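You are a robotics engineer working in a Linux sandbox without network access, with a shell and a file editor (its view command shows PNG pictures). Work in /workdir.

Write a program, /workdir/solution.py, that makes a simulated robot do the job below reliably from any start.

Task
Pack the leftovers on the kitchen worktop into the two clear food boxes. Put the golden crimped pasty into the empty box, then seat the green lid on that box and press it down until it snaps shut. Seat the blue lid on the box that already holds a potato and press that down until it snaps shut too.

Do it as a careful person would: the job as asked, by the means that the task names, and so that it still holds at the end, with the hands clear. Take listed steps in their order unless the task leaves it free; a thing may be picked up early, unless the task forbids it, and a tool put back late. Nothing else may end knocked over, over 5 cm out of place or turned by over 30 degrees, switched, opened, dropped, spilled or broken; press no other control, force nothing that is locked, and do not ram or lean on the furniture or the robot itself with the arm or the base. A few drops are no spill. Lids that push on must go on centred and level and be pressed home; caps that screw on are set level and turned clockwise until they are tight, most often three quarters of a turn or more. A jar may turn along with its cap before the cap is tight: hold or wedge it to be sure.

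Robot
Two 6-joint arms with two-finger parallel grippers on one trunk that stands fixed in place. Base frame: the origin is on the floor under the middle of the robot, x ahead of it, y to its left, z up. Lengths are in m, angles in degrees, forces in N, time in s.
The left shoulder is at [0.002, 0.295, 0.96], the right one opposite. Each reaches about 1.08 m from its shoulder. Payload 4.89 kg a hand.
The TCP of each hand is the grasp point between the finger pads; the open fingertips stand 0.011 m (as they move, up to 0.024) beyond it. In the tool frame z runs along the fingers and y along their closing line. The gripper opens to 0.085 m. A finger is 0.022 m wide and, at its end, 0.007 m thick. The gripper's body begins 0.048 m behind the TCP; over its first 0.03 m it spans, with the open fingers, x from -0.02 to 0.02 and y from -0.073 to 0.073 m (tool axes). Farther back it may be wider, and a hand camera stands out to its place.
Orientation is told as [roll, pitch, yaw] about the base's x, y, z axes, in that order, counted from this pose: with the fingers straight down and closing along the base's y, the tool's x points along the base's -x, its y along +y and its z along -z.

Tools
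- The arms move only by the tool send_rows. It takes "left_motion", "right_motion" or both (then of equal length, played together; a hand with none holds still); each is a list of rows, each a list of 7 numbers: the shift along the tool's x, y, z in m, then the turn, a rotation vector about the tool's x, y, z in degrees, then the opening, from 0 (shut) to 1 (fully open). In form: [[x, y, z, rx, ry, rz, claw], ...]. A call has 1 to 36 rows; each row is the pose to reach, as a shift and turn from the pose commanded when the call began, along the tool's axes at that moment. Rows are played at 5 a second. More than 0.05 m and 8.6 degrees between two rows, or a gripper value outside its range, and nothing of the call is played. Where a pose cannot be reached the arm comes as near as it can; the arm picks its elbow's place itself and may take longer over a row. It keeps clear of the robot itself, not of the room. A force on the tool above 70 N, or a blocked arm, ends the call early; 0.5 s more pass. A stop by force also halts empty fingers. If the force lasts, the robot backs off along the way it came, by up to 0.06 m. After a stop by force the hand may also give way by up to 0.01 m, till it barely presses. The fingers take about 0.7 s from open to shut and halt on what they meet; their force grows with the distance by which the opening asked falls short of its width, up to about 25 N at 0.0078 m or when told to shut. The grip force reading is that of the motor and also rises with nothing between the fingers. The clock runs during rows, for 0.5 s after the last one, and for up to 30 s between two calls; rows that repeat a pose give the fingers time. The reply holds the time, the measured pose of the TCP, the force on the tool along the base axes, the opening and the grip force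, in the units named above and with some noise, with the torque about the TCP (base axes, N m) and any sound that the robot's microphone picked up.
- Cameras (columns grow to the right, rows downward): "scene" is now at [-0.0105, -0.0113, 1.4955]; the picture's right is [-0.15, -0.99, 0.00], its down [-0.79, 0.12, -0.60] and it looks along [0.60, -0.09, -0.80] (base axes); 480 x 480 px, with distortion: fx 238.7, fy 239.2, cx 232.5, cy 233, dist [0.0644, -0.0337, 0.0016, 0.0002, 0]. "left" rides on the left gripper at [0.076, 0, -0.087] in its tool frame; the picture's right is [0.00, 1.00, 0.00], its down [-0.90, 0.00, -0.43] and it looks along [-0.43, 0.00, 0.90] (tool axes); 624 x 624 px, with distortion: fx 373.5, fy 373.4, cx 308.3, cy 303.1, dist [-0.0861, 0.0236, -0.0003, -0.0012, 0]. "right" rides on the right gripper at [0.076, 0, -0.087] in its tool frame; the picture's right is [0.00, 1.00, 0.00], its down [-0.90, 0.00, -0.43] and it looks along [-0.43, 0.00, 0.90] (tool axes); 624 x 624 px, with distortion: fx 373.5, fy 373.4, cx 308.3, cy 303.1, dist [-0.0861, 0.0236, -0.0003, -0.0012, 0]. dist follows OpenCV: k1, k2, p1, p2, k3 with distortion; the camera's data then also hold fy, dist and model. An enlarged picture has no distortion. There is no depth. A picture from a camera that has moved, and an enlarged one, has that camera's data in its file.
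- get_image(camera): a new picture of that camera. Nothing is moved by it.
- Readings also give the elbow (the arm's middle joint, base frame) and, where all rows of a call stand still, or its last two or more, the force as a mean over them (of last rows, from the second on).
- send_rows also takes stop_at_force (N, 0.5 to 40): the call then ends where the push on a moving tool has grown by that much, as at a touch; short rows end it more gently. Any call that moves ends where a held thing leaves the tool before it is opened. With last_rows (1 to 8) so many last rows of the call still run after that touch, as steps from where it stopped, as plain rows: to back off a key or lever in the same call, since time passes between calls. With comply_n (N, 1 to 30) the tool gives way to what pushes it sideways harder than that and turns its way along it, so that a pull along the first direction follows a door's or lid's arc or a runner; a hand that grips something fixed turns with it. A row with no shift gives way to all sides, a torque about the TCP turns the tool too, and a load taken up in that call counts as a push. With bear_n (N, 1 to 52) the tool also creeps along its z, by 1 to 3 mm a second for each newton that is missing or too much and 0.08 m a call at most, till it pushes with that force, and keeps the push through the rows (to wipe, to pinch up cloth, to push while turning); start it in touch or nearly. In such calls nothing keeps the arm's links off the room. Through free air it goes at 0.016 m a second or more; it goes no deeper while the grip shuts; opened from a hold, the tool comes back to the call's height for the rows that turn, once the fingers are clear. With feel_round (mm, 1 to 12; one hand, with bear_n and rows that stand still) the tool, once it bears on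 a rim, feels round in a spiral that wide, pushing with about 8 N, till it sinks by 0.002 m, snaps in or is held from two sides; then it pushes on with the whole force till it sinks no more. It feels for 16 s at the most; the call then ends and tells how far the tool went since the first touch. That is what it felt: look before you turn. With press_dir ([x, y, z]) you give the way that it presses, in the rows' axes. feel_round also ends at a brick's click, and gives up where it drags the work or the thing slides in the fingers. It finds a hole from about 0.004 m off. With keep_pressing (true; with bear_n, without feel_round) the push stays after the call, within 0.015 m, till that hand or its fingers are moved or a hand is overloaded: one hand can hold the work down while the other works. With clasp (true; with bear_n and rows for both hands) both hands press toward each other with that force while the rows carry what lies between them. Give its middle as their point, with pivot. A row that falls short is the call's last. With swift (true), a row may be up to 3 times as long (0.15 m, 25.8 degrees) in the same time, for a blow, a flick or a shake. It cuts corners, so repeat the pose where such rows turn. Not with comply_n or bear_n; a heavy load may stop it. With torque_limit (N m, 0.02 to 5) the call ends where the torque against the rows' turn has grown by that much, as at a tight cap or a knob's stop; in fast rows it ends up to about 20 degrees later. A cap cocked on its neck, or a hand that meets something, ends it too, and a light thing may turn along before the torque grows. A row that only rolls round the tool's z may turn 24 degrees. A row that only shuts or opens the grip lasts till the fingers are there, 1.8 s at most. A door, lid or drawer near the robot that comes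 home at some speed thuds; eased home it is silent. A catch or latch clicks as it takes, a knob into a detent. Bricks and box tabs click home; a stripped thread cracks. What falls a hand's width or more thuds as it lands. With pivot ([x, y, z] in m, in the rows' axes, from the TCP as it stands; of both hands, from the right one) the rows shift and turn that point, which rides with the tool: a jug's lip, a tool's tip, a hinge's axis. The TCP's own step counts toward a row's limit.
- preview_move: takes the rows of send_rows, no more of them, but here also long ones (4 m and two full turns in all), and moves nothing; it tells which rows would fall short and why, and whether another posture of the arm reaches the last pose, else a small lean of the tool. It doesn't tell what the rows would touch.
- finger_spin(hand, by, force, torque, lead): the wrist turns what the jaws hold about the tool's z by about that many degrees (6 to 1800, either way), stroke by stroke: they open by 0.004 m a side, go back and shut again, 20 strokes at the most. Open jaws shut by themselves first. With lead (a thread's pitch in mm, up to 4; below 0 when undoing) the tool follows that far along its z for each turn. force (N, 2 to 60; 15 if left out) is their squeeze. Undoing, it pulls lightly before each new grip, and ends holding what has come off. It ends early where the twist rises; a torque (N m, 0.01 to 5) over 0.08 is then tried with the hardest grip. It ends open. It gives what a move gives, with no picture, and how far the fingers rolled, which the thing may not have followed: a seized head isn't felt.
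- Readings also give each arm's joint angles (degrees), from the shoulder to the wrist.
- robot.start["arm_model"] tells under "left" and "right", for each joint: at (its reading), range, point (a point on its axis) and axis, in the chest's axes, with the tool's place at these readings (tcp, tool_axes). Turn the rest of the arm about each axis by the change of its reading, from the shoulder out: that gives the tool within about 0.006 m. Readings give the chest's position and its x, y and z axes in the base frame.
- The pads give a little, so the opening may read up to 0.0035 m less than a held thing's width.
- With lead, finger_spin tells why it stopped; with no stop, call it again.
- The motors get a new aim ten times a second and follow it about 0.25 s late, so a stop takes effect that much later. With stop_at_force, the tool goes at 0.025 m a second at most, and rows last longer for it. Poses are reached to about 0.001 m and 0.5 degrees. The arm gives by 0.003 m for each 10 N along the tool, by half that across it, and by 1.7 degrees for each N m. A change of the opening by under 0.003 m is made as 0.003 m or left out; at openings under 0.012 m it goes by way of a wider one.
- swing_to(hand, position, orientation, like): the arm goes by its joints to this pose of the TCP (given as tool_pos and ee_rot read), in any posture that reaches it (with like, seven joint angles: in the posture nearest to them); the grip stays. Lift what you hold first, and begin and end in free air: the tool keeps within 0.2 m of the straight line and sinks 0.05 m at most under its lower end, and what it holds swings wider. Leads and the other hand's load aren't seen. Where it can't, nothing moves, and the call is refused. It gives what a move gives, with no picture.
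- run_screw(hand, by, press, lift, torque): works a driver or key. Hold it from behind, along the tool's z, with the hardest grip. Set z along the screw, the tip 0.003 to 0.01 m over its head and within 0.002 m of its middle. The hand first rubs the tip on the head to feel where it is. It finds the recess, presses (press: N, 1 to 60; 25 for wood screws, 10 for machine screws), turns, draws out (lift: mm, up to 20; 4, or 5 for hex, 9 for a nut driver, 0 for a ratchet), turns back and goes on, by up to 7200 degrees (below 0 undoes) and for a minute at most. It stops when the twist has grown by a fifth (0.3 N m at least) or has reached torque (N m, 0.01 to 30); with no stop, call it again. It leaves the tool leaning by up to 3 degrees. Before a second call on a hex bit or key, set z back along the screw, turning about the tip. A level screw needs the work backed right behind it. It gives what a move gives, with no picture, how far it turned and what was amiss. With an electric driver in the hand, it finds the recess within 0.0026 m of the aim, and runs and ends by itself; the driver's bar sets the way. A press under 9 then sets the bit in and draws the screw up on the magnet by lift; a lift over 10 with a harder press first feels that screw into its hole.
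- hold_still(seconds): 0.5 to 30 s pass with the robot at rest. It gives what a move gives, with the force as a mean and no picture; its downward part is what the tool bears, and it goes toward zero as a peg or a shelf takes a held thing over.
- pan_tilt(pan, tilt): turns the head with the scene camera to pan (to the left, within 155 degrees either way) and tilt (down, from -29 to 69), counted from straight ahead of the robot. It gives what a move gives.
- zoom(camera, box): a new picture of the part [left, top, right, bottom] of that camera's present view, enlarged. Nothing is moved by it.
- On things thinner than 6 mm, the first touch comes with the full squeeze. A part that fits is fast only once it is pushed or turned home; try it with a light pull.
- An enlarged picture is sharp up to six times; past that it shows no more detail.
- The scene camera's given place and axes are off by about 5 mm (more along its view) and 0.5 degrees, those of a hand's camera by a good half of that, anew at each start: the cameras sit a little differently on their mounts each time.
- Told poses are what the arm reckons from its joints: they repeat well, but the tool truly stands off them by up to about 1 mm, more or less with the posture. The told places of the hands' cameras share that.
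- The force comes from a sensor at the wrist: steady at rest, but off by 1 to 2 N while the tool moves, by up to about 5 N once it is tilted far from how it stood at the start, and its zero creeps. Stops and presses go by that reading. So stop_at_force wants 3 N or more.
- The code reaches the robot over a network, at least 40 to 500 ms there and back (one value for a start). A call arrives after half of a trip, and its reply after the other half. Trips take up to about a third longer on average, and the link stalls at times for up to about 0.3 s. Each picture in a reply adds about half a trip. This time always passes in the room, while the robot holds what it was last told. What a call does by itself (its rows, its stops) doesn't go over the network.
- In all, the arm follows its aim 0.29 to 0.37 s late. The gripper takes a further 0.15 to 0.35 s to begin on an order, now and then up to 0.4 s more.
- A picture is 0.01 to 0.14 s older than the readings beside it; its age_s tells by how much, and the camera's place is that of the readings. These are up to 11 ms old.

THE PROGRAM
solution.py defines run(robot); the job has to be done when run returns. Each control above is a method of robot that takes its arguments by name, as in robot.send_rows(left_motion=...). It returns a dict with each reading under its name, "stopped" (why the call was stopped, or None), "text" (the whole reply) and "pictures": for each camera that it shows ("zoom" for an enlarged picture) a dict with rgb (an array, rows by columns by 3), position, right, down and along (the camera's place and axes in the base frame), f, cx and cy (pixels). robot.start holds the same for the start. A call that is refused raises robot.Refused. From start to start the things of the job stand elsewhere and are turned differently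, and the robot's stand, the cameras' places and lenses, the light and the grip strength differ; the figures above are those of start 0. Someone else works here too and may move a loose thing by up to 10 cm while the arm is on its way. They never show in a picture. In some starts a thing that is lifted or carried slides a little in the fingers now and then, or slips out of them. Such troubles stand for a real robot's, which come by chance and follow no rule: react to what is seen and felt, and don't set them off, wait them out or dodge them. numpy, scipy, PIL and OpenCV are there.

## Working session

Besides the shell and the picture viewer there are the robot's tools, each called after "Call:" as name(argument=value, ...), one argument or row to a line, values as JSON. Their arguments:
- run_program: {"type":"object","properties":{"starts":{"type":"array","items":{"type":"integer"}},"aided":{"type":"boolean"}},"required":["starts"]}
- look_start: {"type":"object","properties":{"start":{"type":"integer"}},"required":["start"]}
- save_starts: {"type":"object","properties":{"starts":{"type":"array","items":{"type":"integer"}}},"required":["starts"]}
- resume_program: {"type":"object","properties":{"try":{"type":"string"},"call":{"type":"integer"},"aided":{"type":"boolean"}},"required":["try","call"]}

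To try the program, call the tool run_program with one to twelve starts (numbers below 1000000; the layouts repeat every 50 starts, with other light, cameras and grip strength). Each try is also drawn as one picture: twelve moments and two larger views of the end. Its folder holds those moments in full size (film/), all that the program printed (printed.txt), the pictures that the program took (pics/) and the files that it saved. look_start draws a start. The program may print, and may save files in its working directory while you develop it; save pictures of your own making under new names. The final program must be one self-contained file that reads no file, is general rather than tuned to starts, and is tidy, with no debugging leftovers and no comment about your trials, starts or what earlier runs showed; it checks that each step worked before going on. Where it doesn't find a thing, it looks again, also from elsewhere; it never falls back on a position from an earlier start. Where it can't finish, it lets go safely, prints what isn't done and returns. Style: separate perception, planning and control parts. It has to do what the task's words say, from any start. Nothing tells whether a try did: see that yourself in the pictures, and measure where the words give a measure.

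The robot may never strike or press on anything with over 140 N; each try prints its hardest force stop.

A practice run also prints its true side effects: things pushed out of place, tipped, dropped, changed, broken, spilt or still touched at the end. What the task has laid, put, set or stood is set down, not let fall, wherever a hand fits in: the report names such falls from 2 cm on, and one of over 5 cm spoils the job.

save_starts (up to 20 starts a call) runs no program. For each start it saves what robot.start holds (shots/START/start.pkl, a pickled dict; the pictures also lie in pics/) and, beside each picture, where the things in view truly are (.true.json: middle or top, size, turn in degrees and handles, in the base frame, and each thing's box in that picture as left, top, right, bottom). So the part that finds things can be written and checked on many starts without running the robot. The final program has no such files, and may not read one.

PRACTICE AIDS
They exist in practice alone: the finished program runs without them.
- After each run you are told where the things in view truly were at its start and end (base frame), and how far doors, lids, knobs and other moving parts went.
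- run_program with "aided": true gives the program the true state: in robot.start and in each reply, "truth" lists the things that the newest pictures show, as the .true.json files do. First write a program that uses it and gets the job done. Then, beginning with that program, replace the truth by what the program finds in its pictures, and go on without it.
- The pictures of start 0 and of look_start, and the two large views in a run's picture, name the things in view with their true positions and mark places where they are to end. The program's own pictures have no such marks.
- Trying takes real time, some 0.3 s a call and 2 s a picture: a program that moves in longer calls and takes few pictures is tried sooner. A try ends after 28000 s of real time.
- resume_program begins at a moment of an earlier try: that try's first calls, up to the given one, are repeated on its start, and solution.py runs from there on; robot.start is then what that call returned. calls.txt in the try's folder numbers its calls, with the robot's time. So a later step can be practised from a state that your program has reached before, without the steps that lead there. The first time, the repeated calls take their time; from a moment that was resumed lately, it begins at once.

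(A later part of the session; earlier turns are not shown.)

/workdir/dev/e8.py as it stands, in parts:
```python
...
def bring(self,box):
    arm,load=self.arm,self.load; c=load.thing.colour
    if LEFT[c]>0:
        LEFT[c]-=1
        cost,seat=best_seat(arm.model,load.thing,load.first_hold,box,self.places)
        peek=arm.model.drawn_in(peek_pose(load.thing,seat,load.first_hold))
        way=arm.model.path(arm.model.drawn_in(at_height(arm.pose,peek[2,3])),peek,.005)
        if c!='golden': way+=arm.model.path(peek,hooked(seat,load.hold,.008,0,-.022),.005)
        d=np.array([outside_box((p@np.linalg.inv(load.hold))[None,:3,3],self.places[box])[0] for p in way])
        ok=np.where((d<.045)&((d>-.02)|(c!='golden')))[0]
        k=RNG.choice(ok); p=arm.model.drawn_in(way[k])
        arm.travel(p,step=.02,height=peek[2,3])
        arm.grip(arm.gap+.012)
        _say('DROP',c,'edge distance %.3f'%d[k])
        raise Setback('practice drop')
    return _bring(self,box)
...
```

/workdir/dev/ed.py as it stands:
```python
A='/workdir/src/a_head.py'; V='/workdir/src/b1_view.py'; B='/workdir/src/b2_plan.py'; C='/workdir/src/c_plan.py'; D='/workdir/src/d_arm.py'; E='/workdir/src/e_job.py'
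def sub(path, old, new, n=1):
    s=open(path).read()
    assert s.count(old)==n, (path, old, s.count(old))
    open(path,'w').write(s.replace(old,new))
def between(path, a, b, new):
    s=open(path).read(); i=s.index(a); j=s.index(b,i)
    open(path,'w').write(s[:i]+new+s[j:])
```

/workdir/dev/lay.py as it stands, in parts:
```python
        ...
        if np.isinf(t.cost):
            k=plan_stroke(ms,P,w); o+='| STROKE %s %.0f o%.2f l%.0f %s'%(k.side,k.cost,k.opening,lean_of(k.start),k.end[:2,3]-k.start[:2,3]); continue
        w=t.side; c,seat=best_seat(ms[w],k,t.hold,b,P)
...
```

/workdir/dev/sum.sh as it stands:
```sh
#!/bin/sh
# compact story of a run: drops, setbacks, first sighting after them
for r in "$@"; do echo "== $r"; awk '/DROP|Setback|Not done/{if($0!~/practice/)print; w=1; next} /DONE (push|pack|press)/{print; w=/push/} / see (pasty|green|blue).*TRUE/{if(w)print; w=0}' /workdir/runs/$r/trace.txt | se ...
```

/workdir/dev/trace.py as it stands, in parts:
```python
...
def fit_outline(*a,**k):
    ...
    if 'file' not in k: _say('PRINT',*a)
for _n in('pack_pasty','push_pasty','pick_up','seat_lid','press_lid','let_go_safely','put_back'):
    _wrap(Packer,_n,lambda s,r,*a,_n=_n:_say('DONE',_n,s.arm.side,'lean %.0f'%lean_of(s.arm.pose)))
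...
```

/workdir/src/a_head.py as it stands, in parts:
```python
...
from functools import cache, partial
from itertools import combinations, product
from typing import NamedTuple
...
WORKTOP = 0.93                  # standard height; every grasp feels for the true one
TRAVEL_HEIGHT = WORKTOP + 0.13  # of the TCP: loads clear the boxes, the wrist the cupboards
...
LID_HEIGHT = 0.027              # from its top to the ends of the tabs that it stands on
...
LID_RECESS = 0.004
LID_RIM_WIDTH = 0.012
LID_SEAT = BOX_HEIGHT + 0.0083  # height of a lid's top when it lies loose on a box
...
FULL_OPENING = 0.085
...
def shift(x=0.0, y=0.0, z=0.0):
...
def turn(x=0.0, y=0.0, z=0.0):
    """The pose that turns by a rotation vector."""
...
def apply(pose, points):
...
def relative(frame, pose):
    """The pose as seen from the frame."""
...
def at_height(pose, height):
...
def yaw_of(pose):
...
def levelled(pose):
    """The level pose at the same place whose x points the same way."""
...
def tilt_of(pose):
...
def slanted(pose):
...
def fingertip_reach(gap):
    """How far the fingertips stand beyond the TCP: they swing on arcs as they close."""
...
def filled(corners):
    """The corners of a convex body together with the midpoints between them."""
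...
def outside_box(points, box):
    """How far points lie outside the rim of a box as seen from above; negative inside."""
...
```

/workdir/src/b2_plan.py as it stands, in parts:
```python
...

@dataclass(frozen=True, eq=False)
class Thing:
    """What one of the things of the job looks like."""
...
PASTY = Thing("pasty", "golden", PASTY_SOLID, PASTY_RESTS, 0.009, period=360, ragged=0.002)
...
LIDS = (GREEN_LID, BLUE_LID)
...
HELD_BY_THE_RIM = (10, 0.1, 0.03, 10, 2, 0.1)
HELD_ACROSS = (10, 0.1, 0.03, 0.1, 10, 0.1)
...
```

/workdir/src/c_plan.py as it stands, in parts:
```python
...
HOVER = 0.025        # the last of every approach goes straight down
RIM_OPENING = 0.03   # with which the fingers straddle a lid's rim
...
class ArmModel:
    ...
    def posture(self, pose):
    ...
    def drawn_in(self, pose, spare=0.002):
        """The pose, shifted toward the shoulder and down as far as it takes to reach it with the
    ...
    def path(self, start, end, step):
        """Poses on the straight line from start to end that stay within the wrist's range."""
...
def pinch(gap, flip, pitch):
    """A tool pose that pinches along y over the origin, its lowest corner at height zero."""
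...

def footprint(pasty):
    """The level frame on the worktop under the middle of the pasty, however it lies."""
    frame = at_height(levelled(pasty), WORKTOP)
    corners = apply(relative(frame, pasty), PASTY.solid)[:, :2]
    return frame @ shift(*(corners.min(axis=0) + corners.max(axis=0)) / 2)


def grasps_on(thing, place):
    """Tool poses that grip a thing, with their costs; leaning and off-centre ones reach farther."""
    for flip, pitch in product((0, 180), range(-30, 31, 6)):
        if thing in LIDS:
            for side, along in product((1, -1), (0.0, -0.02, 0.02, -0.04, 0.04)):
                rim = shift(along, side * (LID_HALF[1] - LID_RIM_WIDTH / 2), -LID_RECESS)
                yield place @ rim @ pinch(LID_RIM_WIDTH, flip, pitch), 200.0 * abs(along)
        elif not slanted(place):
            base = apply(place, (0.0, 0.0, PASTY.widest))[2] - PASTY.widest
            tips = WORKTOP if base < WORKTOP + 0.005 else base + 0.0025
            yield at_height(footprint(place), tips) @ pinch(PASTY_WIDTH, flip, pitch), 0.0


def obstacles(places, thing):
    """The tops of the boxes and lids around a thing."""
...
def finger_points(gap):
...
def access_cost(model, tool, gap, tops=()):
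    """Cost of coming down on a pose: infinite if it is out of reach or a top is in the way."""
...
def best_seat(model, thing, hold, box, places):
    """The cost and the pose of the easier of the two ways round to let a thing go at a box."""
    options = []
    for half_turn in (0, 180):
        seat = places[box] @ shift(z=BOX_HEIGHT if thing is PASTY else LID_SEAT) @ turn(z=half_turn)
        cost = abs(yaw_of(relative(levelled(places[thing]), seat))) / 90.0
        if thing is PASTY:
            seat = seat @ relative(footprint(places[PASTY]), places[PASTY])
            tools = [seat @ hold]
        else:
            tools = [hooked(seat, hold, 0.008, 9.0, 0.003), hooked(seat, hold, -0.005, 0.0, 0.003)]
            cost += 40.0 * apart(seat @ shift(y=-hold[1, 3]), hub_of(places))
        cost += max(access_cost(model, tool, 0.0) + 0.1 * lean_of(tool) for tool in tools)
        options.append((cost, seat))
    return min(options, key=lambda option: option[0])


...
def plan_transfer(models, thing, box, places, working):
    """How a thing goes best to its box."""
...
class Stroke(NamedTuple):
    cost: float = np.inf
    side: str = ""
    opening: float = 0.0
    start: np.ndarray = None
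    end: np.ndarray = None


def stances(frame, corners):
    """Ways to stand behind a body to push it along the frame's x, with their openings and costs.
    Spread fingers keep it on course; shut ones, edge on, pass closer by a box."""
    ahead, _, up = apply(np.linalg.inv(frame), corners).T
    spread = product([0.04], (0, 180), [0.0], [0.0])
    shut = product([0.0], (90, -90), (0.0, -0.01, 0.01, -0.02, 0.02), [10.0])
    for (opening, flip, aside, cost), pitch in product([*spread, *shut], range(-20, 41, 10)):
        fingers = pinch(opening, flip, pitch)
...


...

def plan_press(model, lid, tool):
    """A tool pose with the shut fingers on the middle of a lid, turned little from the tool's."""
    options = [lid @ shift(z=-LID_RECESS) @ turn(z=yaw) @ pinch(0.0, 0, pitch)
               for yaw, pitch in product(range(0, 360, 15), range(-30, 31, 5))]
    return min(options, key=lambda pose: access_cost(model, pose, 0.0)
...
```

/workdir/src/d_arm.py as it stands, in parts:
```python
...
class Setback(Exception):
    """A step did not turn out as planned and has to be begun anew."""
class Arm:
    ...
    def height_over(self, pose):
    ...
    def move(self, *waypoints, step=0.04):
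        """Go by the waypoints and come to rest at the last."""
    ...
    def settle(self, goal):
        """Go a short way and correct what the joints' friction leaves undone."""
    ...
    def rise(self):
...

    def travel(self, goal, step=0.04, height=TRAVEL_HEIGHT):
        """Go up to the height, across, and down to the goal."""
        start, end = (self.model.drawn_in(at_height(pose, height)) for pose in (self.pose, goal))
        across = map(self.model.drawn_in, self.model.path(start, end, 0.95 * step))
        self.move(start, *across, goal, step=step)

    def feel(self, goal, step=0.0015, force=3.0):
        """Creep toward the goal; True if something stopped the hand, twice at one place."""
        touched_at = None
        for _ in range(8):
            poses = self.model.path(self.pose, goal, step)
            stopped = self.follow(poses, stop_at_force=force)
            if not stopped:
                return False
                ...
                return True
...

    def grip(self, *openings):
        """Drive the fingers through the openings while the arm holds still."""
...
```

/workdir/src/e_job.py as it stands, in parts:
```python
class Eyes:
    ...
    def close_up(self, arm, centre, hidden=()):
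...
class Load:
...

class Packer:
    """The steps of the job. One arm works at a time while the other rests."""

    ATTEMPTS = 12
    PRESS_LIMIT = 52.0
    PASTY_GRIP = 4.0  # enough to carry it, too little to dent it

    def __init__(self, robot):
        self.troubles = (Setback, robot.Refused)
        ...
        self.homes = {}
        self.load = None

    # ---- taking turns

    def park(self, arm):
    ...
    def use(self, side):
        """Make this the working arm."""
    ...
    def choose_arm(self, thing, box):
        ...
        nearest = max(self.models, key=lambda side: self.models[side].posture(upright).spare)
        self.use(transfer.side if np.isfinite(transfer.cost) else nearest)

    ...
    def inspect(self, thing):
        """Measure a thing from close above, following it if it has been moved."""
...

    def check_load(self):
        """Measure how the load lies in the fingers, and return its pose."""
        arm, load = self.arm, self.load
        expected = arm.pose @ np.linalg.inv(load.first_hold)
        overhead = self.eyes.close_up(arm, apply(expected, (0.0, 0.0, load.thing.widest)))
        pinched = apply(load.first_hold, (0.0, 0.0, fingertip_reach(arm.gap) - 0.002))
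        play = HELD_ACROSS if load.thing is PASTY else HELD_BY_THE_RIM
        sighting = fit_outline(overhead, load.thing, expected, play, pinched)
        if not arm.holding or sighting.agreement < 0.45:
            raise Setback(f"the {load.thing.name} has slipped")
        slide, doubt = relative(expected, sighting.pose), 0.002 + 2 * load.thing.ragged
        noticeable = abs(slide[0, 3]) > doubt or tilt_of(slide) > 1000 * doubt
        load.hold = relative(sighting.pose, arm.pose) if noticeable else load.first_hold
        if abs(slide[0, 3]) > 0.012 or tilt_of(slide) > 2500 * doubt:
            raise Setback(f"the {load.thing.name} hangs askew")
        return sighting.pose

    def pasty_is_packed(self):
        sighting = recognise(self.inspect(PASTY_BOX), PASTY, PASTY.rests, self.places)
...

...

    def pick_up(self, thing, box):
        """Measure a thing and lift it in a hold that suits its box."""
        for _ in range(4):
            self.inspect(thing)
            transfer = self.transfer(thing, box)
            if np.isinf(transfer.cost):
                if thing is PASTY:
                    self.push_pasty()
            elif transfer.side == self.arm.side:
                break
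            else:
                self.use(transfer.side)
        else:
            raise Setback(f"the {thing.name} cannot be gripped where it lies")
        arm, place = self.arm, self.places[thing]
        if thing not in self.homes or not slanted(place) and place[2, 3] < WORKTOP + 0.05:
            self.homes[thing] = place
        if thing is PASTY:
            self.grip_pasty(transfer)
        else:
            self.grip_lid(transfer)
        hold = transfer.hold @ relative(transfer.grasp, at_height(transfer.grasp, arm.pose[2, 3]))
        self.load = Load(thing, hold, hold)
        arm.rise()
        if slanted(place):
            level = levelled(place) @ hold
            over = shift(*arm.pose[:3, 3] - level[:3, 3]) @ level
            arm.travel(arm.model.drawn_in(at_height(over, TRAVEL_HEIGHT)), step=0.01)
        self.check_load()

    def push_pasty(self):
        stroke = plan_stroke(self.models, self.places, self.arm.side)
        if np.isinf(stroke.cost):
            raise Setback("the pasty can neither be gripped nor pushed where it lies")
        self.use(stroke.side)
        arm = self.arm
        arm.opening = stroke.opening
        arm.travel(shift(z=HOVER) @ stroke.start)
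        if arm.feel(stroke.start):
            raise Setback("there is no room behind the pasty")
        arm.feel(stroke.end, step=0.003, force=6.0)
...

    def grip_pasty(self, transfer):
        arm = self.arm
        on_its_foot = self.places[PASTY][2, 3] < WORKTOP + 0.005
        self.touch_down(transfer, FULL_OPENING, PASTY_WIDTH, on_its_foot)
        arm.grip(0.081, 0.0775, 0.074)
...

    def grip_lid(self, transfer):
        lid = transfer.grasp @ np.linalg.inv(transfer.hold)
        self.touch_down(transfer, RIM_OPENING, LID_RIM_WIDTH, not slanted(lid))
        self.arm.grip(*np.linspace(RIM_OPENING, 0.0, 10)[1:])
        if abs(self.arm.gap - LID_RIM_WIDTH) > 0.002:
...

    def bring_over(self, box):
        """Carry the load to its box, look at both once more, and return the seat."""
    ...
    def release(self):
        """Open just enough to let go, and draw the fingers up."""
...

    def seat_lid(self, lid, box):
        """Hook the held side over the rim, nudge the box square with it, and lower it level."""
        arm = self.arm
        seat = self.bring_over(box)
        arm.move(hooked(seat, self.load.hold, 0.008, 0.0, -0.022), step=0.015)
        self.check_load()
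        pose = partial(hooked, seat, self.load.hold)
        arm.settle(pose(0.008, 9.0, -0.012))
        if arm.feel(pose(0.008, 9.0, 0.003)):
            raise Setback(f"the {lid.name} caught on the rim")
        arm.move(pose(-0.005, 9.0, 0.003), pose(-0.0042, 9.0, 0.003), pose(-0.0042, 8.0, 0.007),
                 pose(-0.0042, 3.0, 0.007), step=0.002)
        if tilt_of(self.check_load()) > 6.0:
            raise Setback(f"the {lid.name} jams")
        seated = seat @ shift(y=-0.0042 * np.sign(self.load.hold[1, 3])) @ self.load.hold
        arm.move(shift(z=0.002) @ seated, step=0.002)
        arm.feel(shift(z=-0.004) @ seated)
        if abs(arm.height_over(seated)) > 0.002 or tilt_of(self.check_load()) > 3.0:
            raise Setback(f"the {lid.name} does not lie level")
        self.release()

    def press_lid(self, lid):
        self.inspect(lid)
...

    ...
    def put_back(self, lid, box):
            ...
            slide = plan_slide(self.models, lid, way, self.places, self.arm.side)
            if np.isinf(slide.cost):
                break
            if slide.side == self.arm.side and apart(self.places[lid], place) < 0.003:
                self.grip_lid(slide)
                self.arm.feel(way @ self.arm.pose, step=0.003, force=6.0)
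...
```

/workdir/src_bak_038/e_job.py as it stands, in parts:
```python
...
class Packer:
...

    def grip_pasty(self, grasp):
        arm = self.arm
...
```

```bash
cd /workdir/dev
python3 - <<'EOF'
from ed import *
between(C,'def stances(','def plan_press','''def stances(thing, frame, corners):
    """Ways to set the fingers that move a thing along the frame's x, with openings and costs.
    A lid is drawn by its recess. Behind the pasty, spread fingers keep it on course, while shut
    ones, edge on, pass closer by a box."""
    ahead, _, up = apply(np.linalg.inv(frame), corners).T
    for pitch in range(-20, 41, 10):
        if thing in LIDS:
            recess = shift(ahead.max() - 0.026, 0.0, LID_HEIGHT - LID_RECESS)
            yield from ((frame @ recess @ pinch(0.0, flip, pitch), 0.0, 0.0) for flip in (0, 180))
            continue
        spread = product([0.04], (0, 180), [0.0], [0.0])
        shut = product([0.0], (90, -90), (0.0, -0.01, 0.01, -0.02, 0.02), [10.0])
        for opening, flip, aside, cost in (*spread, *shut):
            fingers = shift(z=0.004) @ pinch(opening, flip, pitch)
            front, _, height = apply(fingers, finger_points(opening)).T[..., None]
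            behind = (front - ahead)[height < up + 0.003].max() + 0.006
            yield frame @ shift(-behind, aside) @ fingers, opening, cost + 200.0 * abs(aside)


def plan_stroke(models, thing, box, places, working):
    """How to shift a thing that lies too far away, or too near a box, to where it can be gripped."""
    foot, tops = footprint(thing, places[thing]), obstacles(places, thing)
    corners = apply(places[thing], thing.solid)
    body = filled(corners[cv2.convexHull(np.float32(corners[:, :2]), returnPoints=False)[:, 0]])
    if thing is PASTY:
        headings, distances = yaw_of(places[box]) + np.arange(0, 360, 15), (0.03, 0.06, 0.09, 0.12)
    else:
        headings, distances = yaw_of(foot) + np.arange(0, 360, 90), (0.02, 0.04)

    def room(way):
        return min(outside_box(body + way, top).min() for top in tops)

    options = [Stroke()]
    for heading in headings:
        frame = shift(*foot[:3, 3]) @ turn(z=heading)
        for distance in distances:
            ways = np.outer(np.linspace(0.0, distance, 5), frame[:3, 0])
            if min(map(room, ways)) < min(0.005, room(0.0) - 0.002):
                break
            shifted = {**places, thing: shift(*ways[-1]) @ at_height(foot, thing.rests[0][2, 3])}
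            then = plan_transfer(models, thing, box, shifted, working).cost + 30.0 * distance
            if then >= min(option.cost for option in options):
                continue
            for side, (start, opening, cost) in product(models, stances(thing, frame, corners)):
                cost += then + max(access_cost(models[side], shift(*way) @ start, opening, tops)
                                   for way in ways)
                options.append(Stroke(cost, side, opening, start, ways[-1]))
    return min(options, key=lambda option: option.cost)


''')
sub(C,'    end: np.ndarray = None','    way: np.ndarray = None')
between(C,'def footprint','def grasps_on','''def footprint(thing, place):
    """The level frame on the worktop under the middle of a thing, however it lies."""
    frame = at_height(levelled(place), WORKTOP)
    corners = apply(relative(frame, place), thing.solid)[:, :2]
    return frame @ shift(*(corners.min(axis=0) + corners.max(axis=0)) / 2)


''')
sub(C,'at_height(footprint(place), tips)','at_height(footprint(PASTY, place), tips)')
sub(C,'relative(footprint(places[PASTY]), places[PASTY])','relative(footprint(PASTY, places[PASTY]), places[PASTY])')
sub(C,'''    """A tool pose with the shut fingers on the middle of a lid, turned little from the tool's."""
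    options = [lid @ shift(z=-LID_RECESS) @ turn(z=yaw) @ pinch(0.0, 0, pitch)
''','''    """A tool pose with the shut fingers in the middle of a seated lid, turned little from now."""
    middle = at_height(levelled(lid), WORKTOP + LID_SEAT - LID_RECESS)
    options = [middle @ turn(z=yaw) @ pinch(0.0, 0, pitch)
''')
between(D,'    def travel(','    def feel','''    def travel(self, goal, step=0.04, height=TRAVEL_HEIGHT):
        """Go up to the height, across, and down to the goal. Where the forearm would come low
        enough to meet the clutter, it is lowered bit by bit."""
        start, end = (self.model.drawn_in(at_height(pose, height)) for pose in (self.pose, goal))
        across = map(self.model.drawn_in, self.model.path(start, end, 0.95 * step))
        lifts = np.arange(WORKTOP + 0.2 - self.model.posture(goal).height, 0.0, -0.004)
        stops = [self.model.drawn_in(shift(z=lift) @ goal) for lift in lifts] + [goal]
        self.move(start, *across, stops[0], step=step)
        for stop in stops[1:]:
            self.move(stop)

''')
between(E,'@dataclass\nclass Load','class Packer','''class Load(NamedTuple):
    thing: Thing
    hold: np.ndarray


''')
sub(E,'ATTEMPTS = 12','ATTEMPTS = 25')
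sub(E,'''        self.load = None

    # ---- taking turns''','''        self.load = None
        self.aims = {lid: cycle(self.SEAT_OFFSETS) for lid in LIDS}

    # ---- taking turns''')
sub(E,'''too little to dent it
''','''too little to dent it
    SEAT_OFFSETS = (0.0, 0.0, 0.0015, -0.0015, 0.0, 0.003, -0.003)  # lengthwise, tried in turn
''')
sub(A,'combinations, product','combinations, cycle, product')
between(E,'    def check_load','    def pasty_is_packed','''    def check_load(self):
        """Make sure that the load still lies in the fingers as it was gripped; return its pose."""
        arm, (thing, hold) = self.arm, self.load
        if not arm.holding:
            raise Setback(f"the {thing.name} has slipped out")
        expected = arm.pose @ np.linalg.inv(hold)
        overhead = self.eyes.close_up(arm, apply(expected, (0.0, 0.0, thing.widest)))
        pinched = apply(hold, (0.0, 0.0, fingertip_reach(arm.gap) - 0.002))
        play, limit = (HELD_ACROSS, 0.01) if thing is PASTY else (HELD_BY_THE_RIM, 0.006)
        sighting = fit_outline(overhead, thing, expected, play, pinched)
        slide = relative(expected, sighting.pose)
        if sighting.convincing and max(abs(slide[0, 3]), 0.0005 * tilt_of(slide)) > limit:
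            self.load = Load(thing, relative(sighting.pose, arm.pose))
            raise Setback(f"the {thing.name} has slid in the fingers")
        return expected

''')
between(E,'    def pick_up(','    def grip_pasty','''    def pick_up(self, thing, box):
        """Measure a thing and lift it in a hold that suits its box."""
        for _ in range(5):
            self.inspect(thing)
            transfer = self.transfer(thing, box)
            if transfer.side == self.arm.side:
                break
            if transfer.side:
                self.use(transfer.side)
            else:
                self.shift_free(thing, box)
        else:
            raise Setback(f"the {thing.name} cannot be gripped where it lies")
        arm, place = self.arm, self.places[thing]
        if thing not in self.homes or not slanted(place) and place[2, 3] < WORKTOP + 0.05:
            self.homes[thing] = place
        if thing is PASTY:
            self.grip_pasty(transfer.grasp)
        else:
            self.grip_lid(transfer.grasp, place)
        self.load = Load(thing, relative(place, at_height(transfer.grasp, arm.pose[2, 3])))
        arm.rise()
        if slanted(place):
            level = levelled(place) @ self.load.hold
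            over = shift(*arm.pose[:3, 3] - level[:3, 3]) @ level
            arm.travel(arm.model.drawn_in(at_height(over, TRAVEL_HEIGHT)), step=0.01)
        if not arm.holding:
            raise Setback(f"the {thing.name} did not come along")

    def shift_free(self, thing, box):
        stroke = plan_stroke(self.models, thing, box, self.places, self.arm.side)
        if not stroke.side:
            raise Setback(f"the {thing.name} can neither be gripped nor shifted where it lies")
        self.use(stroke.side)
        arm, ahead = self.arm, stroke.way / np.linalg.norm(stroke.way)
        self.touch_down(stroke.start, stroke.opening, stroke.opening, on_ground=thing in LIDS)
        arm.feel(shift(*stroke.way + 0.01 * ahead) @ arm.pose, step=0.003, force=6.0)
        arm.move(shift(*-0.005 * ahead) @ arm.pose)
        arm.rise()
        self.places[thing] = shift(*stroke.way) @ self.places[thing]

    def touch_down(self, grasp, opening, width, on_ground, up=(0.0, 0.0, 1.0)):
        """Come down on a grasp. Where there is firm ground under it, feel for that and stand so
        that the fingers just clear it as they close to the width."""
        arm, up = self.arm, np.asarray(up)
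        contact = grasp @ shift(z=on_ground * (fingertip_reach(width) - fingertip_reach(opening)))
        arm.opening = opening
        arm.travel(arm.model.drawn_in(shift(*(HOVER + 0.015) * up) @ contact))
        if not arm.feel(shift(*HOVER * up) @ contact):
            arm.feel(shift(*-(0.008 if on_ground else 0.0005) * up) @ contact)
        error = (arm.pose - contact)[:3, 3] @ up
        if not -0.005 < error < 0.002:
            raise Setback("the fingers did not come down where they should")
        arm.settle(shift(*(error + 0.0005) * up) @ grasp)

''')
sub(E,'''    def grip_pasty(self, transfer):''','''    def grip_pasty(self, grasp):''')
sub(E,'self.touch_down(transfer, FULL_OPENING','self.touch_down(grasp, FULL_OPENING')
between(E,'    def grip_lid','        self.arm.grip(*np','''    def grip_lid(self, grasp, place):
        self.touch_down(grasp, RIM_OPENING, LID_RIM_WIDTH, not slanted(place), up=place[:3, 2])
''')
sub(E,'self.grip_lid(slide)','self.grip_lid(slide.grasp, self.places[lid])')
sub(E,'load.first_hold','load.hold',2)
sub(E,'transfer.side if np.isfinite(transfer.cost) else nearest','transfer.side or nearest')
sub(E,'if np.isinf(slide.cost):','if not slide.side:')
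between(E,'    def seat_lid','    def press_lid','''    def seat_lid(self, lid, box):
        """Hook the held side over the rim, nudge the box square with it, and lower it level."""
        arm, hold = self.arm, self.load.hold
        seat = self.bring_over(box) @ shift(x=next(self.aims[lid]))
        pose = partial(hooked, seat, hold)
        arm.move(pose(0.008, 0.0, -0.022), step=0.015)
        arm.settle(pose(0.008, 9.0, -0.012))
        if arm.feel(pose(0.008, 9.0, 0.003)):
            raise Setback(f"the {lid.name} caught on the rim")
        arm.move(pose(-0.005, 9.0, 0.003), pose(-0.0042, 9.0, 0.003), pose(-0.0042, 8.0, 0.007),
                 pose(-0.0042, 3.0, 0.007), step=0.002)
        self.check_load()
        seated = seat @ shift(y=-0.0042 * np.sign(hold[1, 3])) @ hold
        arm.move(shift(z=0.002) @ seated, step=0.002)
        arm.feel(shift(z=-0.004) @ seated)
        if abs(arm.height_over(seated)) > 0.002:
            raise Setback(f"the {lid.name} does not lie on the box")
        self.release()

''')
sub('lay.py','k=plan_stroke(ms,P,w)','k=plan_stroke(ms,k,b,P,w)'); sub('lay.py','k.end[:2,3]-k.start[:2,3]','k.way')
sub('trace.py',"'push_pasty'","'shift_free'"); sub('e8.py','first_hold','hold',2); sub('sum.sh','push','shift',2)
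EOF
python3 lay.py | grep STROKE; grep -h -B1 "DONE seat\|lie level" ../runs/046*/trace.txt ../runs/034*/trace.txt -B3 | grep "feel" | sed 's/.*feel \([A-Za-z]*\) \[.* \([-0-9.]*\) *\] z.*/\1\2/' | tr '\n' ' '
```

```text
13 | STROKE right 38 o0.04 l40 [-0.09 -0.03  0.  ]| r 11 l 6/ 2| STROKE left 56 o0.00 l40 [-0.03  0.03  0.  ]
19 | STROKE left 6 o0.04 l0 [-0.01  0.06  0.  ]| r 10 l 0/ 0| r  9 l 0/ 0
30 | STROKE left 18 o0.04 l30 [-0.06  0.07  0.  ]| r 13 l 0/ 0| r 13 l 6/ 2
True4.2 True3.6 True4.3 True3.7 True True3.7 True4.4 False0.1 True7.4 False0.5 True6.9 True True3.5 True True3.8 True3.8 True3.9 True2.9 True4.2 True3.9 True3.9 True4.4 True4.2 True3.9 True4.2 True3.8 
```

```bash
cd /workdir && wc -l src/*.py && cat dev/build.sh
```

```text
  122 src/a_head.py
   79 src/b1_view.py
  268 src/b2_plan.py
  313 src/c_plan.py
  131 src/d_arm.py
  415 src/e_job.py
 1328 total
#!/bin/sh
# usage: build.sh [dev files...]   (no arguments: the final program)
cd /workdir
cat src/*.py "$@" > solution.py
```

```bash
cd /workdir && sed -n 1,700p src/e_job.py
```

```text
class Eyes:
    """Takes the pictures, and keeps what is known of the hand cameras' mounts."""

    HEAD_TILES = [(left, 0.31, 0.35) for left in (0.02, 0.325, 0.63)]
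    HAND_TILES = [(left, top, 0.52) for left, top in product((0.0, 0.48), repeat=2)]

    def __init__(self, robot):
        self.robot = robot
        self.mounts = {}

    def view(self, camera):
        picture = self.robot.get_image(camera=camera)["pictures"][camera]
        return View.of(picture, self.mounts.get(camera, np.eye(4)))

    def calibrate(self, arm, spot):
        views = []
        for pose in calibration_viewpoints(arm.model, spot):
            arm.travel(pose)
            views.append(self.view(arm.side))
        self.mounts[arm.side] = mount_correction(views)

    def panorama(self, camera, pan):
        """All the worktop within reach, pieced together from enlarged pictures."""
        if camera == "scene":
            self.robot.pan_tilt(pan=pan, tilt=42)
        size = len(self.robot.start["pictures"][camera]["rgb"])
        views = []
        for left, top, side in self.HEAD_TILES if camera == "scene" else self.HAND_TILES:
            box = [int(size * edge) for edge in (left, top, left + side, top + side)]
            views.append(View.of(self.robot.zoom(camera=camera, box=box)["pictures"]["zoom"]))
        return Overhead(views, (0.72, 0.01 * pan, WORKTOP + 0.02), (0.52, 0.65), 0.0015)

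    def close_up(self, arm, centre, hidden=()):
        view = self.view(arm.side)
        for body in (*apply(arm.pose, finger_solids(arm.gap)), *hidden):
            view.hide(body)
        return Overhead([view], centre, 0.18, 0.0005)


class Load(NamedTuple):
    thing: Thing
    hold: np.ndarray


class Packer:
    """The steps of the job. One arm works at a time while the other rests."""

    ATTEMPTS = 25
    PRESS_LIMIT = 52.0
    PASTY_GRIP = 4.0  # enough to carry it, too little to dent it
    SEAT_OFFSETS = (0.0, 0.0, 0.0015, -0.0015, 0.0, 0.003, -0.003)  # lengthwise, tried in turn

    def __init__(self, robot):
        self.troubles = (Setback, robot.Refused)
        self.arms = {side: Arm(robot, side) for side in ("left", "right")}
        self.models = {side: arm.model for side, arm in self.arms.items()}
        self.arm = self.arms["right"]
        self.eyes = Eyes(robot)
        self.places = {}
        self.homes = {}
        self.load = None
        self.aims = {lid: cycle(self.SEAT_OFFSETS) for lid in LIDS}

    # ---- taking turns

    def park(self, arm):
        rest = arm.model.rest_pose()
        if self.places and not arm.raised:
            arm.travel(arm.model.above(hub_of(self.places)))
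            arm.travel(rest)
        elif arm.distance_to(rest) > 0.01:
            arm.move(rest)

    def use(self, side):
        """Make this the working arm."""
        if self.arm.side != side:
            self.park(self.arm)
        self.arm = self.arms[side]
        if self.arm.raised:
            self.arm.travel(self.arm.model.above(hub_of(self.places)))
        if side not in self.eyes.mounts:
            self.eyes.calibrate(self.arm, hub_of(self.places))

    def transfer(self, thing, box):
        return plan_transfer(self.models, thing, box, self.places, self.arm.side)

    def choose_arm(self, thing, box):
        transfer = self.transfer(thing, box)
        upright = shift(*self.places[thing][:3, 3]) @ FINGERS_DOWN
        nearest = max(self.models, key=lambda side: self.models[side].posture(upright).spare)
        self.use(transfer.side or nearest)

    # ---- looking

    def survey(self, *things):
        """Sight things from afar, from further places as long as one of them is doubtful."""
        for arm in self.arms.values():
            self.park(arm)
        best = dict.fromkeys(things, NOTHING)
        for camera, pan in (("scene", 0), ("left", 0), ("right", 0), ("scene", 30), ("scene", -30)):
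            doubtful = [thing for thing in things if best[thing].support < 0.76]
            if not doubtful:
                break
            overhead = self.eyes.panorama(camera, pan)
            for thing in doubtful:
                sighting = recognise(overhead, thing, thing.rests[:1], self.places)
                best[thing] = best_of([best[thing], sighting])
        return best

    def likely_places(self, thing):
        """Where to look for a thing, in turn: at its last place and round about that, where it
        seems to be from afar, and where the boxes would hide it."""
        last = self.places[thing]
        yield last
        for angle in (0, 120, 240):
            yield levelled(last) @ turn(z=angle) @ shift(y=0.05)
        sighting = self.survey(thing)[thing]
        if sighting.support > 0.5:
            yield sighting.pose
        for box in BOXES:
            yield shift(x=0.1) @ at_height(self.places[box], 0.0) @ thing.rests[0]

    def note(self, thing, place):
        """A box that has gone farther than a shove sends it was put there, and belongs there."""
        if thing in BOXES and (thing not in self.homes or apart(place, self.places[thing]) > 0.042):
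            self.homes[thing] = place
        self.places[thing] = place

    def look_at(self, thing, place):
        target = levelled(place @ shift(z=thing.widest))
        self.use(self.arm.side)
        self.arm.travel(viewpoint(self.arm.model, target))
        if self.arm.opening < FULL_OPENING:
            self.arm.grip(FULL_OPENING)
        return self.eyes.close_up(self.arm, target[:3, 3])

    def inspect(self, thing):
        """Measure a thing from close above, following it if it has been moved."""
        for expected in self.likely_places(thing):
            for _ in range(3):
                overhead = self.look_at(thing, expected)
                sighting = recognise(overhead, thing, thing.rests, self.places)
                if not sighting.convincing:
                    break
                if sighting.visible > 0.9 or apart(sighting.pose, expected) < 0.003:
                    self.note(thing, sighting.pose)
                    return overhead
                expected = sighting.pose
        raise Setback(f"the {thing.name} is not to be found")

    def check_load(self):
        """Make sure that the load still lies in the fingers as it was gripped; return its pose."""
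        arm, (thing, hold) = self.arm, self.load
        if not arm.holding:
            raise Setback(f"the {thing.name} has slipped out")
        expected = arm.pose @ np.linalg.inv(hold)
        overhead = self.eyes.close_up(arm, apply(expected, (0.0, 0.0, thing.widest)))
        pinched = apply(hold, (0.0, 0.0, fingertip_reach(arm.gap) - 0.002))
        play, limit = (HELD_ACROSS, 0.01) if thing is PASTY else (HELD_BY_THE_RIM, 0.006)
        sighting = fit_outline(overhead, thing, expected, play, pinched)
        slide = relative(expected, sighting.pose)
        if sighting.convincing and max(abs(slide[0, 3]), 0.0005 * tilt_of(slide)) > limit:
            self.load = Load(thing, relative(sighting.pose, arm.pose))
            raise Setback(f"the {thing.name} has slid in the fingers")
        return expected

    def pasty_is_packed(self):
        sighting = recognise(self.inspect(PASTY_BOX), PASTY, PASTY.rests, self.places)
        overhang = outside_box(apply(sighting.pose, PASTY.solid), self.places[PASTY_BOX]).max()
        return sighting.support > 0.55 and overhang < 0.008

    # ---- carrying

    def pick_up(self, thing, box):
        """Measure a thing and lift it in a hold that suits its box."""
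        for _ in range(5):
            self.inspect(thing)
            transfer = self.transfer(thing, box)
            if transfer.side == self.arm.side:
                break
            if transfer.side:
                self.use(transfer.side)
            else:
                self.shift_free(thing, box)
        else:
            raise Setback(f"the {thing.name} cannot be gripped where it lies")
        arm, place = self.arm, self.places[thing]
        if thing not in self.homes or not slanted(place) and place[2, 3] < WORKTOP + 0.05:
            self.homes[thing] = place
        if thing is PASTY:
            self.grip_pasty(transfer.grasp)
        else:
            self.grip_lid(transfer.grasp, place)
        self.load = Load(thing, relative(place, at_height(transfer.grasp, arm.pose[2, 3])))
        arm.rise()
        if slanted(place):
            level = levelled(place) @ self.load.hold
            over = shift(*arm.pose[:3, 3] - level[:3, 3]) @ level
            arm.travel(arm.model.drawn_in(at_height(over, TRAVEL_HEIGHT)), step=0.01)
        if not arm.holding:
            raise Setback(f"the {thing.name} did not come along")

    def shift_free(self, thing, box):
        stroke = plan_stroke(self.models, thing, box, self.places, self.arm.side)
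        if not stroke.side:
            raise Setback(f"the {thing.name} can neither be gripped nor shifted where it lies")
        self.use(stroke.side)
        arm, ahead = self.arm, stroke.way / np.linalg.norm(stroke.way)
        self.touch_down(stroke.start, stroke.opening, stroke.opening, on_ground=thing in LIDS)
        arm.feel(shift(*stroke.way + 0.01 * ahead) @ arm.pose, step=0.003, force=6.0)
        arm.move(shift(*-0.005 * ahead) @ arm.pose)
        arm.rise()
        self.places[thing] = shift(*stroke.way) @ self.places[thing]

    def touch_down(self, grasp, opening, width, on_ground, up=(0.0, 0.0, 1.0)):
        """Come down on a grasp. Where there is firm ground under it, feel for that and stand so
        that the fingers just clear it as they close to the width."""
        arm, up = self.arm, np.asarray(up)
        contact = grasp @ shift(z=on_ground * (fingertip_reach(width) - fingertip_reach(opening)))
        arm.opening = opening
        arm.travel(arm.model.drawn_in(shift(*(HOVER + 0.015) * up) @ contact))
        if not arm.feel(shift(*HOVER * up) @ contact):
            arm.feel(shift(*-(0.008 if on_ground else 0.0005) * up) @ contact)
        error = (arm.pose - contact)[:3, 3] @ up
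        if not -0.005 < error < 0.002:
            raise Setback("the fingers did not come down where they should")
        arm.settle(shift(*(error + 0.0005) * up) @ grasp)

    def grip_pasty(self, grasp):
        arm = self.arm
        on_its_foot = self.places[PASTY][2, 3] < WORKTOP + 0.005
        self.touch_down(grasp, FULL_OPENING, PASTY_WIDTH, on_its_foot)
        arm.grip(0.081, 0.0775, 0.074)
        for opening in PASTY_WIDTH - np.arange(0.001, 0.009, 0.001):
            arm.grip(opening + 0.004)  # the fingers make no step of less than 3 mm
            arm.grip(opening)
            if arm.reading("grasp_force") >= self.PASTY_GRIP:
                return
        raise Setback("the fingers missed the pasty")

    def grip_lid(self, grasp, place):
        self.touch_down(grasp, RIM_OPENING, LID_RIM_WIDTH, not slanted(place), up=place[:3, 2])
        self.arm.grip(*np.linspace(RIM_OPENING, 0.0, 10)[1:])
        if abs(self.arm.gap - LID_RIM_WIDTH) > 0.002:
            raise Setback("the fingers missed the lid's rim")

    def bring_over(self, box):
        """Carry the load to its box, look at both once more, and return the seat."""
        arm, load = self.arm, self.load
        for _ in range(4):
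            expected = self.places[box]
            cost, seat = best_seat(arm.model, load.thing, load.hold, box, self.places)
            if np.isinf(cost):
                break
            peek = arm.model.drawn_in(peek_pose(load.thing, seat, load.hold))
            arm.travel(peek, height=peek[2, 3])
            carried = apply(self.check_load(), load.thing.solid)
            overhead = self.eyes.close_up(arm, apply(expected, (0.0, 0.0, BOX_HEIGHT)), [carried])
            sighting = fit_outline(overhead, box, expected)
            if not sighting.convincing:
                sighting = recognise_box(overhead, box, self.places)
            if not sighting.convincing:
                break
            if apart(sighting.pose, expected) < 0.002:
                return seat
            self.note(box, sighting.pose)
        raise Setback(f"the {box.name} is no longer where it was")

    def release(self):
        """Open just enough to let go, and draw the fingers up."""
        arm = self.arm
        if self.load:
            lying = arm.pose @ np.linalg.inv(self.load.hold)
            rest = min(self.load.thing.rests, key=lambda rest: abs(rest[2, 3] - lying[2, 3]))
            self.places[self.load.thing] = at_height(levelled(lying), rest[2, 3])
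        self.load = None
        if arm.gap < RIM_OPENING:
            arm.grip(*arm.gap + np.array([0.004, 0.008, 0.012]))
        else:
            arm.grip(*[arm.gap + 0.003] * 5)
        if arm.pose[2, 3] < TRAVEL_HEIGHT - HOVER:
            arm.rise()

    def let_go_safely(self):
        """Set down what is still held where it was taken from, and free the fingers."""
        arm, load = self.arm, self.load
        if load and arm.holding:
            tool = self.homes[load.thing] @ load.hold
            if apart(arm.pose, tool) > 0.005:
                arm.travel(shift(z=HOVER) @ tool)
            arm.feel(tool)
        self.release()

    # ---- the steps

    def find_things(self):
        sightings = self.survey(PASTY, *BOXES, *LIDS)
        for thing, sighting in sightings.items():
            if sighting.support < 0.5:
                raise Setback(f"the {thing.name} is not to be seen")
        self.places = {thing: sighting.pose for thing, sighting in sightings.items()}

    def pack_pasty(self):
        """The fingers do not fit into the box beside the pasty, so they go down to its rim."""
        self.choose_arm(PASTY, PASTY_BOX)
        if self.pasty_is_packed():
            return
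        self.pick_up(PASTY, PASTY_BOX)
        arm = self.arm
        seat = self.bring_over(PASTY_BOX)
        carried = arm.pose @ np.linalg.inv(self.load.hold)
        over = shift(*seat[:2, 3] - carried[:2, 3]) @ arm.pose
        tips = apply(over, finger_solids(arm.gap)[0])[:, 2].min()
        at_rim = shift(z=WORKTOP + BOX_HEIGHT - tips) @ over
        arm.move(over, shift(z=0.012) @ at_rim, step=0.005)
        arm.feel(shift(z=-0.002) @ at_rim)
        if arm.height_over(at_rim) > 0.006:
            raise Setback("the pasty does not go into the box")
        self.release()
        if not self.pasty_is_packed():
            raise Setback("the pasty is not in the box")

    def seat_lid(self, lid, box):
        """Hook the held side over the rim, nudge the box square with it, and lower it level."""
        arm, hold = self.arm, self.load.hold
        seat = self.bring_over(box) @ shift(x=next(self.aims[lid]))
        pose = partial(hooked, seat, hold)
        arm.move(pose(0.008, 0.0, -0.022), step=0.015)
        arm.settle(pose(0.008, 9.0, -0.012))
        if arm.feel(pose(0.008, 9.0, 0.003)):
            raise Setback(f"the {lid.name} caught on the rim")
        arm.move(pose(-0.005, 9.0, 0.003), pose(-0.0042, 9.0, 0.003), pose(-0.0042, 8.0, 0.007),
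                 pose(-0.0042, 3.0, 0.007), step=0.002)
        self.check_load()
        seated = seat @ shift(y=-0.0042 * np.sign(hold[1, 3])) @ hold
        arm.move(shift(z=0.002) @ seated, step=0.002)
        arm.feel(shift(z=-0.004) @ seated)
        if abs(arm.height_over(seated)) > 0.002:
            raise Setback(f"the {lid.name} does not lie on the box")
        self.release()

    def press_lid(self, lid):
        self.inspect(lid)
        arm = self.arm
        press = plan_press(arm.model, self.places[lid], arm.pose)
        arm.grip(0.0)
        arm.travel(shift(z=0.015) @ press)
        if not arm.feel(shift(z=-0.005) @ press) or arm.height_over(press) > 0.002:
            raise Setback(f"the {lid.name} is not seated")
        arm.press(self.PRESS_LIMIT)
        arm.move(shift(z=HOVER) @ press, step=0.005)
        if not arm.snapped:
            raise Setback(f"the {lid.name} did not snap")

    def close_box(self, lid, box):
        self.choose_arm(lid, box)
        if outside_box(self.places[lid][None, :3, 3], self.places[box])[0] > LID_HALF[1]:
            self.inspect(box)
        self.pick_up(lid, box)
        self.arm.snapped = False
        self.seat_lid(lid, box)
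        self.press_lid(lid)

    def put_back(self, lid, box):
        """Draw a shut box back by its lid's rim if the work has shoved it aside."""
        for _ in range(4):
            self.note(box, at_height(self.places[lid], WORKTOP))
            place, home = self.places[box], self.homes[box]
            if apart(place, home) < 0.015 and abs(box.turned(place, home)) < 12.0:
                return
            self.inspect(lid)
            way = shift(*home[:3, 3]) @ turn(z=box.turned(place, home)) @ shift(*-place[:3, 3])
            slide = plan_slide(self.models, lid, way, self.places, self.arm.side)
            if not slide.side:
                break
            if slide.side == self.arm.side and apart(self.places[lid], place) < 0.003:
                self.grip_lid(slide.grasp, self.places[lid])
                self.arm.feel(way @ self.arm.pose, step=0.003, force=6.0)
                self.release()
                self.inspect(lid)
            self.use(slide.side)
        raise Setback(f"the {box.name} is out of place")

    def withdraw(self):
        self.park(self.arm)

    def attempt(self, step):
        """Do a step, beginning it anew after each setback; True once it has worked."""
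        upset = self.load is not None
        for _ in range(self.ATTEMPTS):
            try:
                if upset:
                    self.let_go_safely()
                step()
                return True
            except self.troubles as trouble:
                print("Setback:", trouble)
                upset = True
        return False


def run(robot):
    packer = Packer(robot)
    steps = [("find the things", packer.find_things),
             ("put the pasty into the empty box", packer.pack_pasty)]
    steps += [(f"shut the {box.name} with the {lid.name}", partial(packer.close_box, lid, box))
              for lid, box in zip(LIDS, BOXES)]
    steps += [(f"leave the {box.name} in its place", partial(packer.put_back, lid, box))
              for lid, box in zip(LIDS, BOXES)]
    while steps and packer.attempt(steps[0][1]):
        steps.pop(0)
    if not packer.attempt(packer.withdraw):
        steps.append(("take the hands clear", packer.withdraw))
    for name, _ in steps:
        print("Not done:", name)
```

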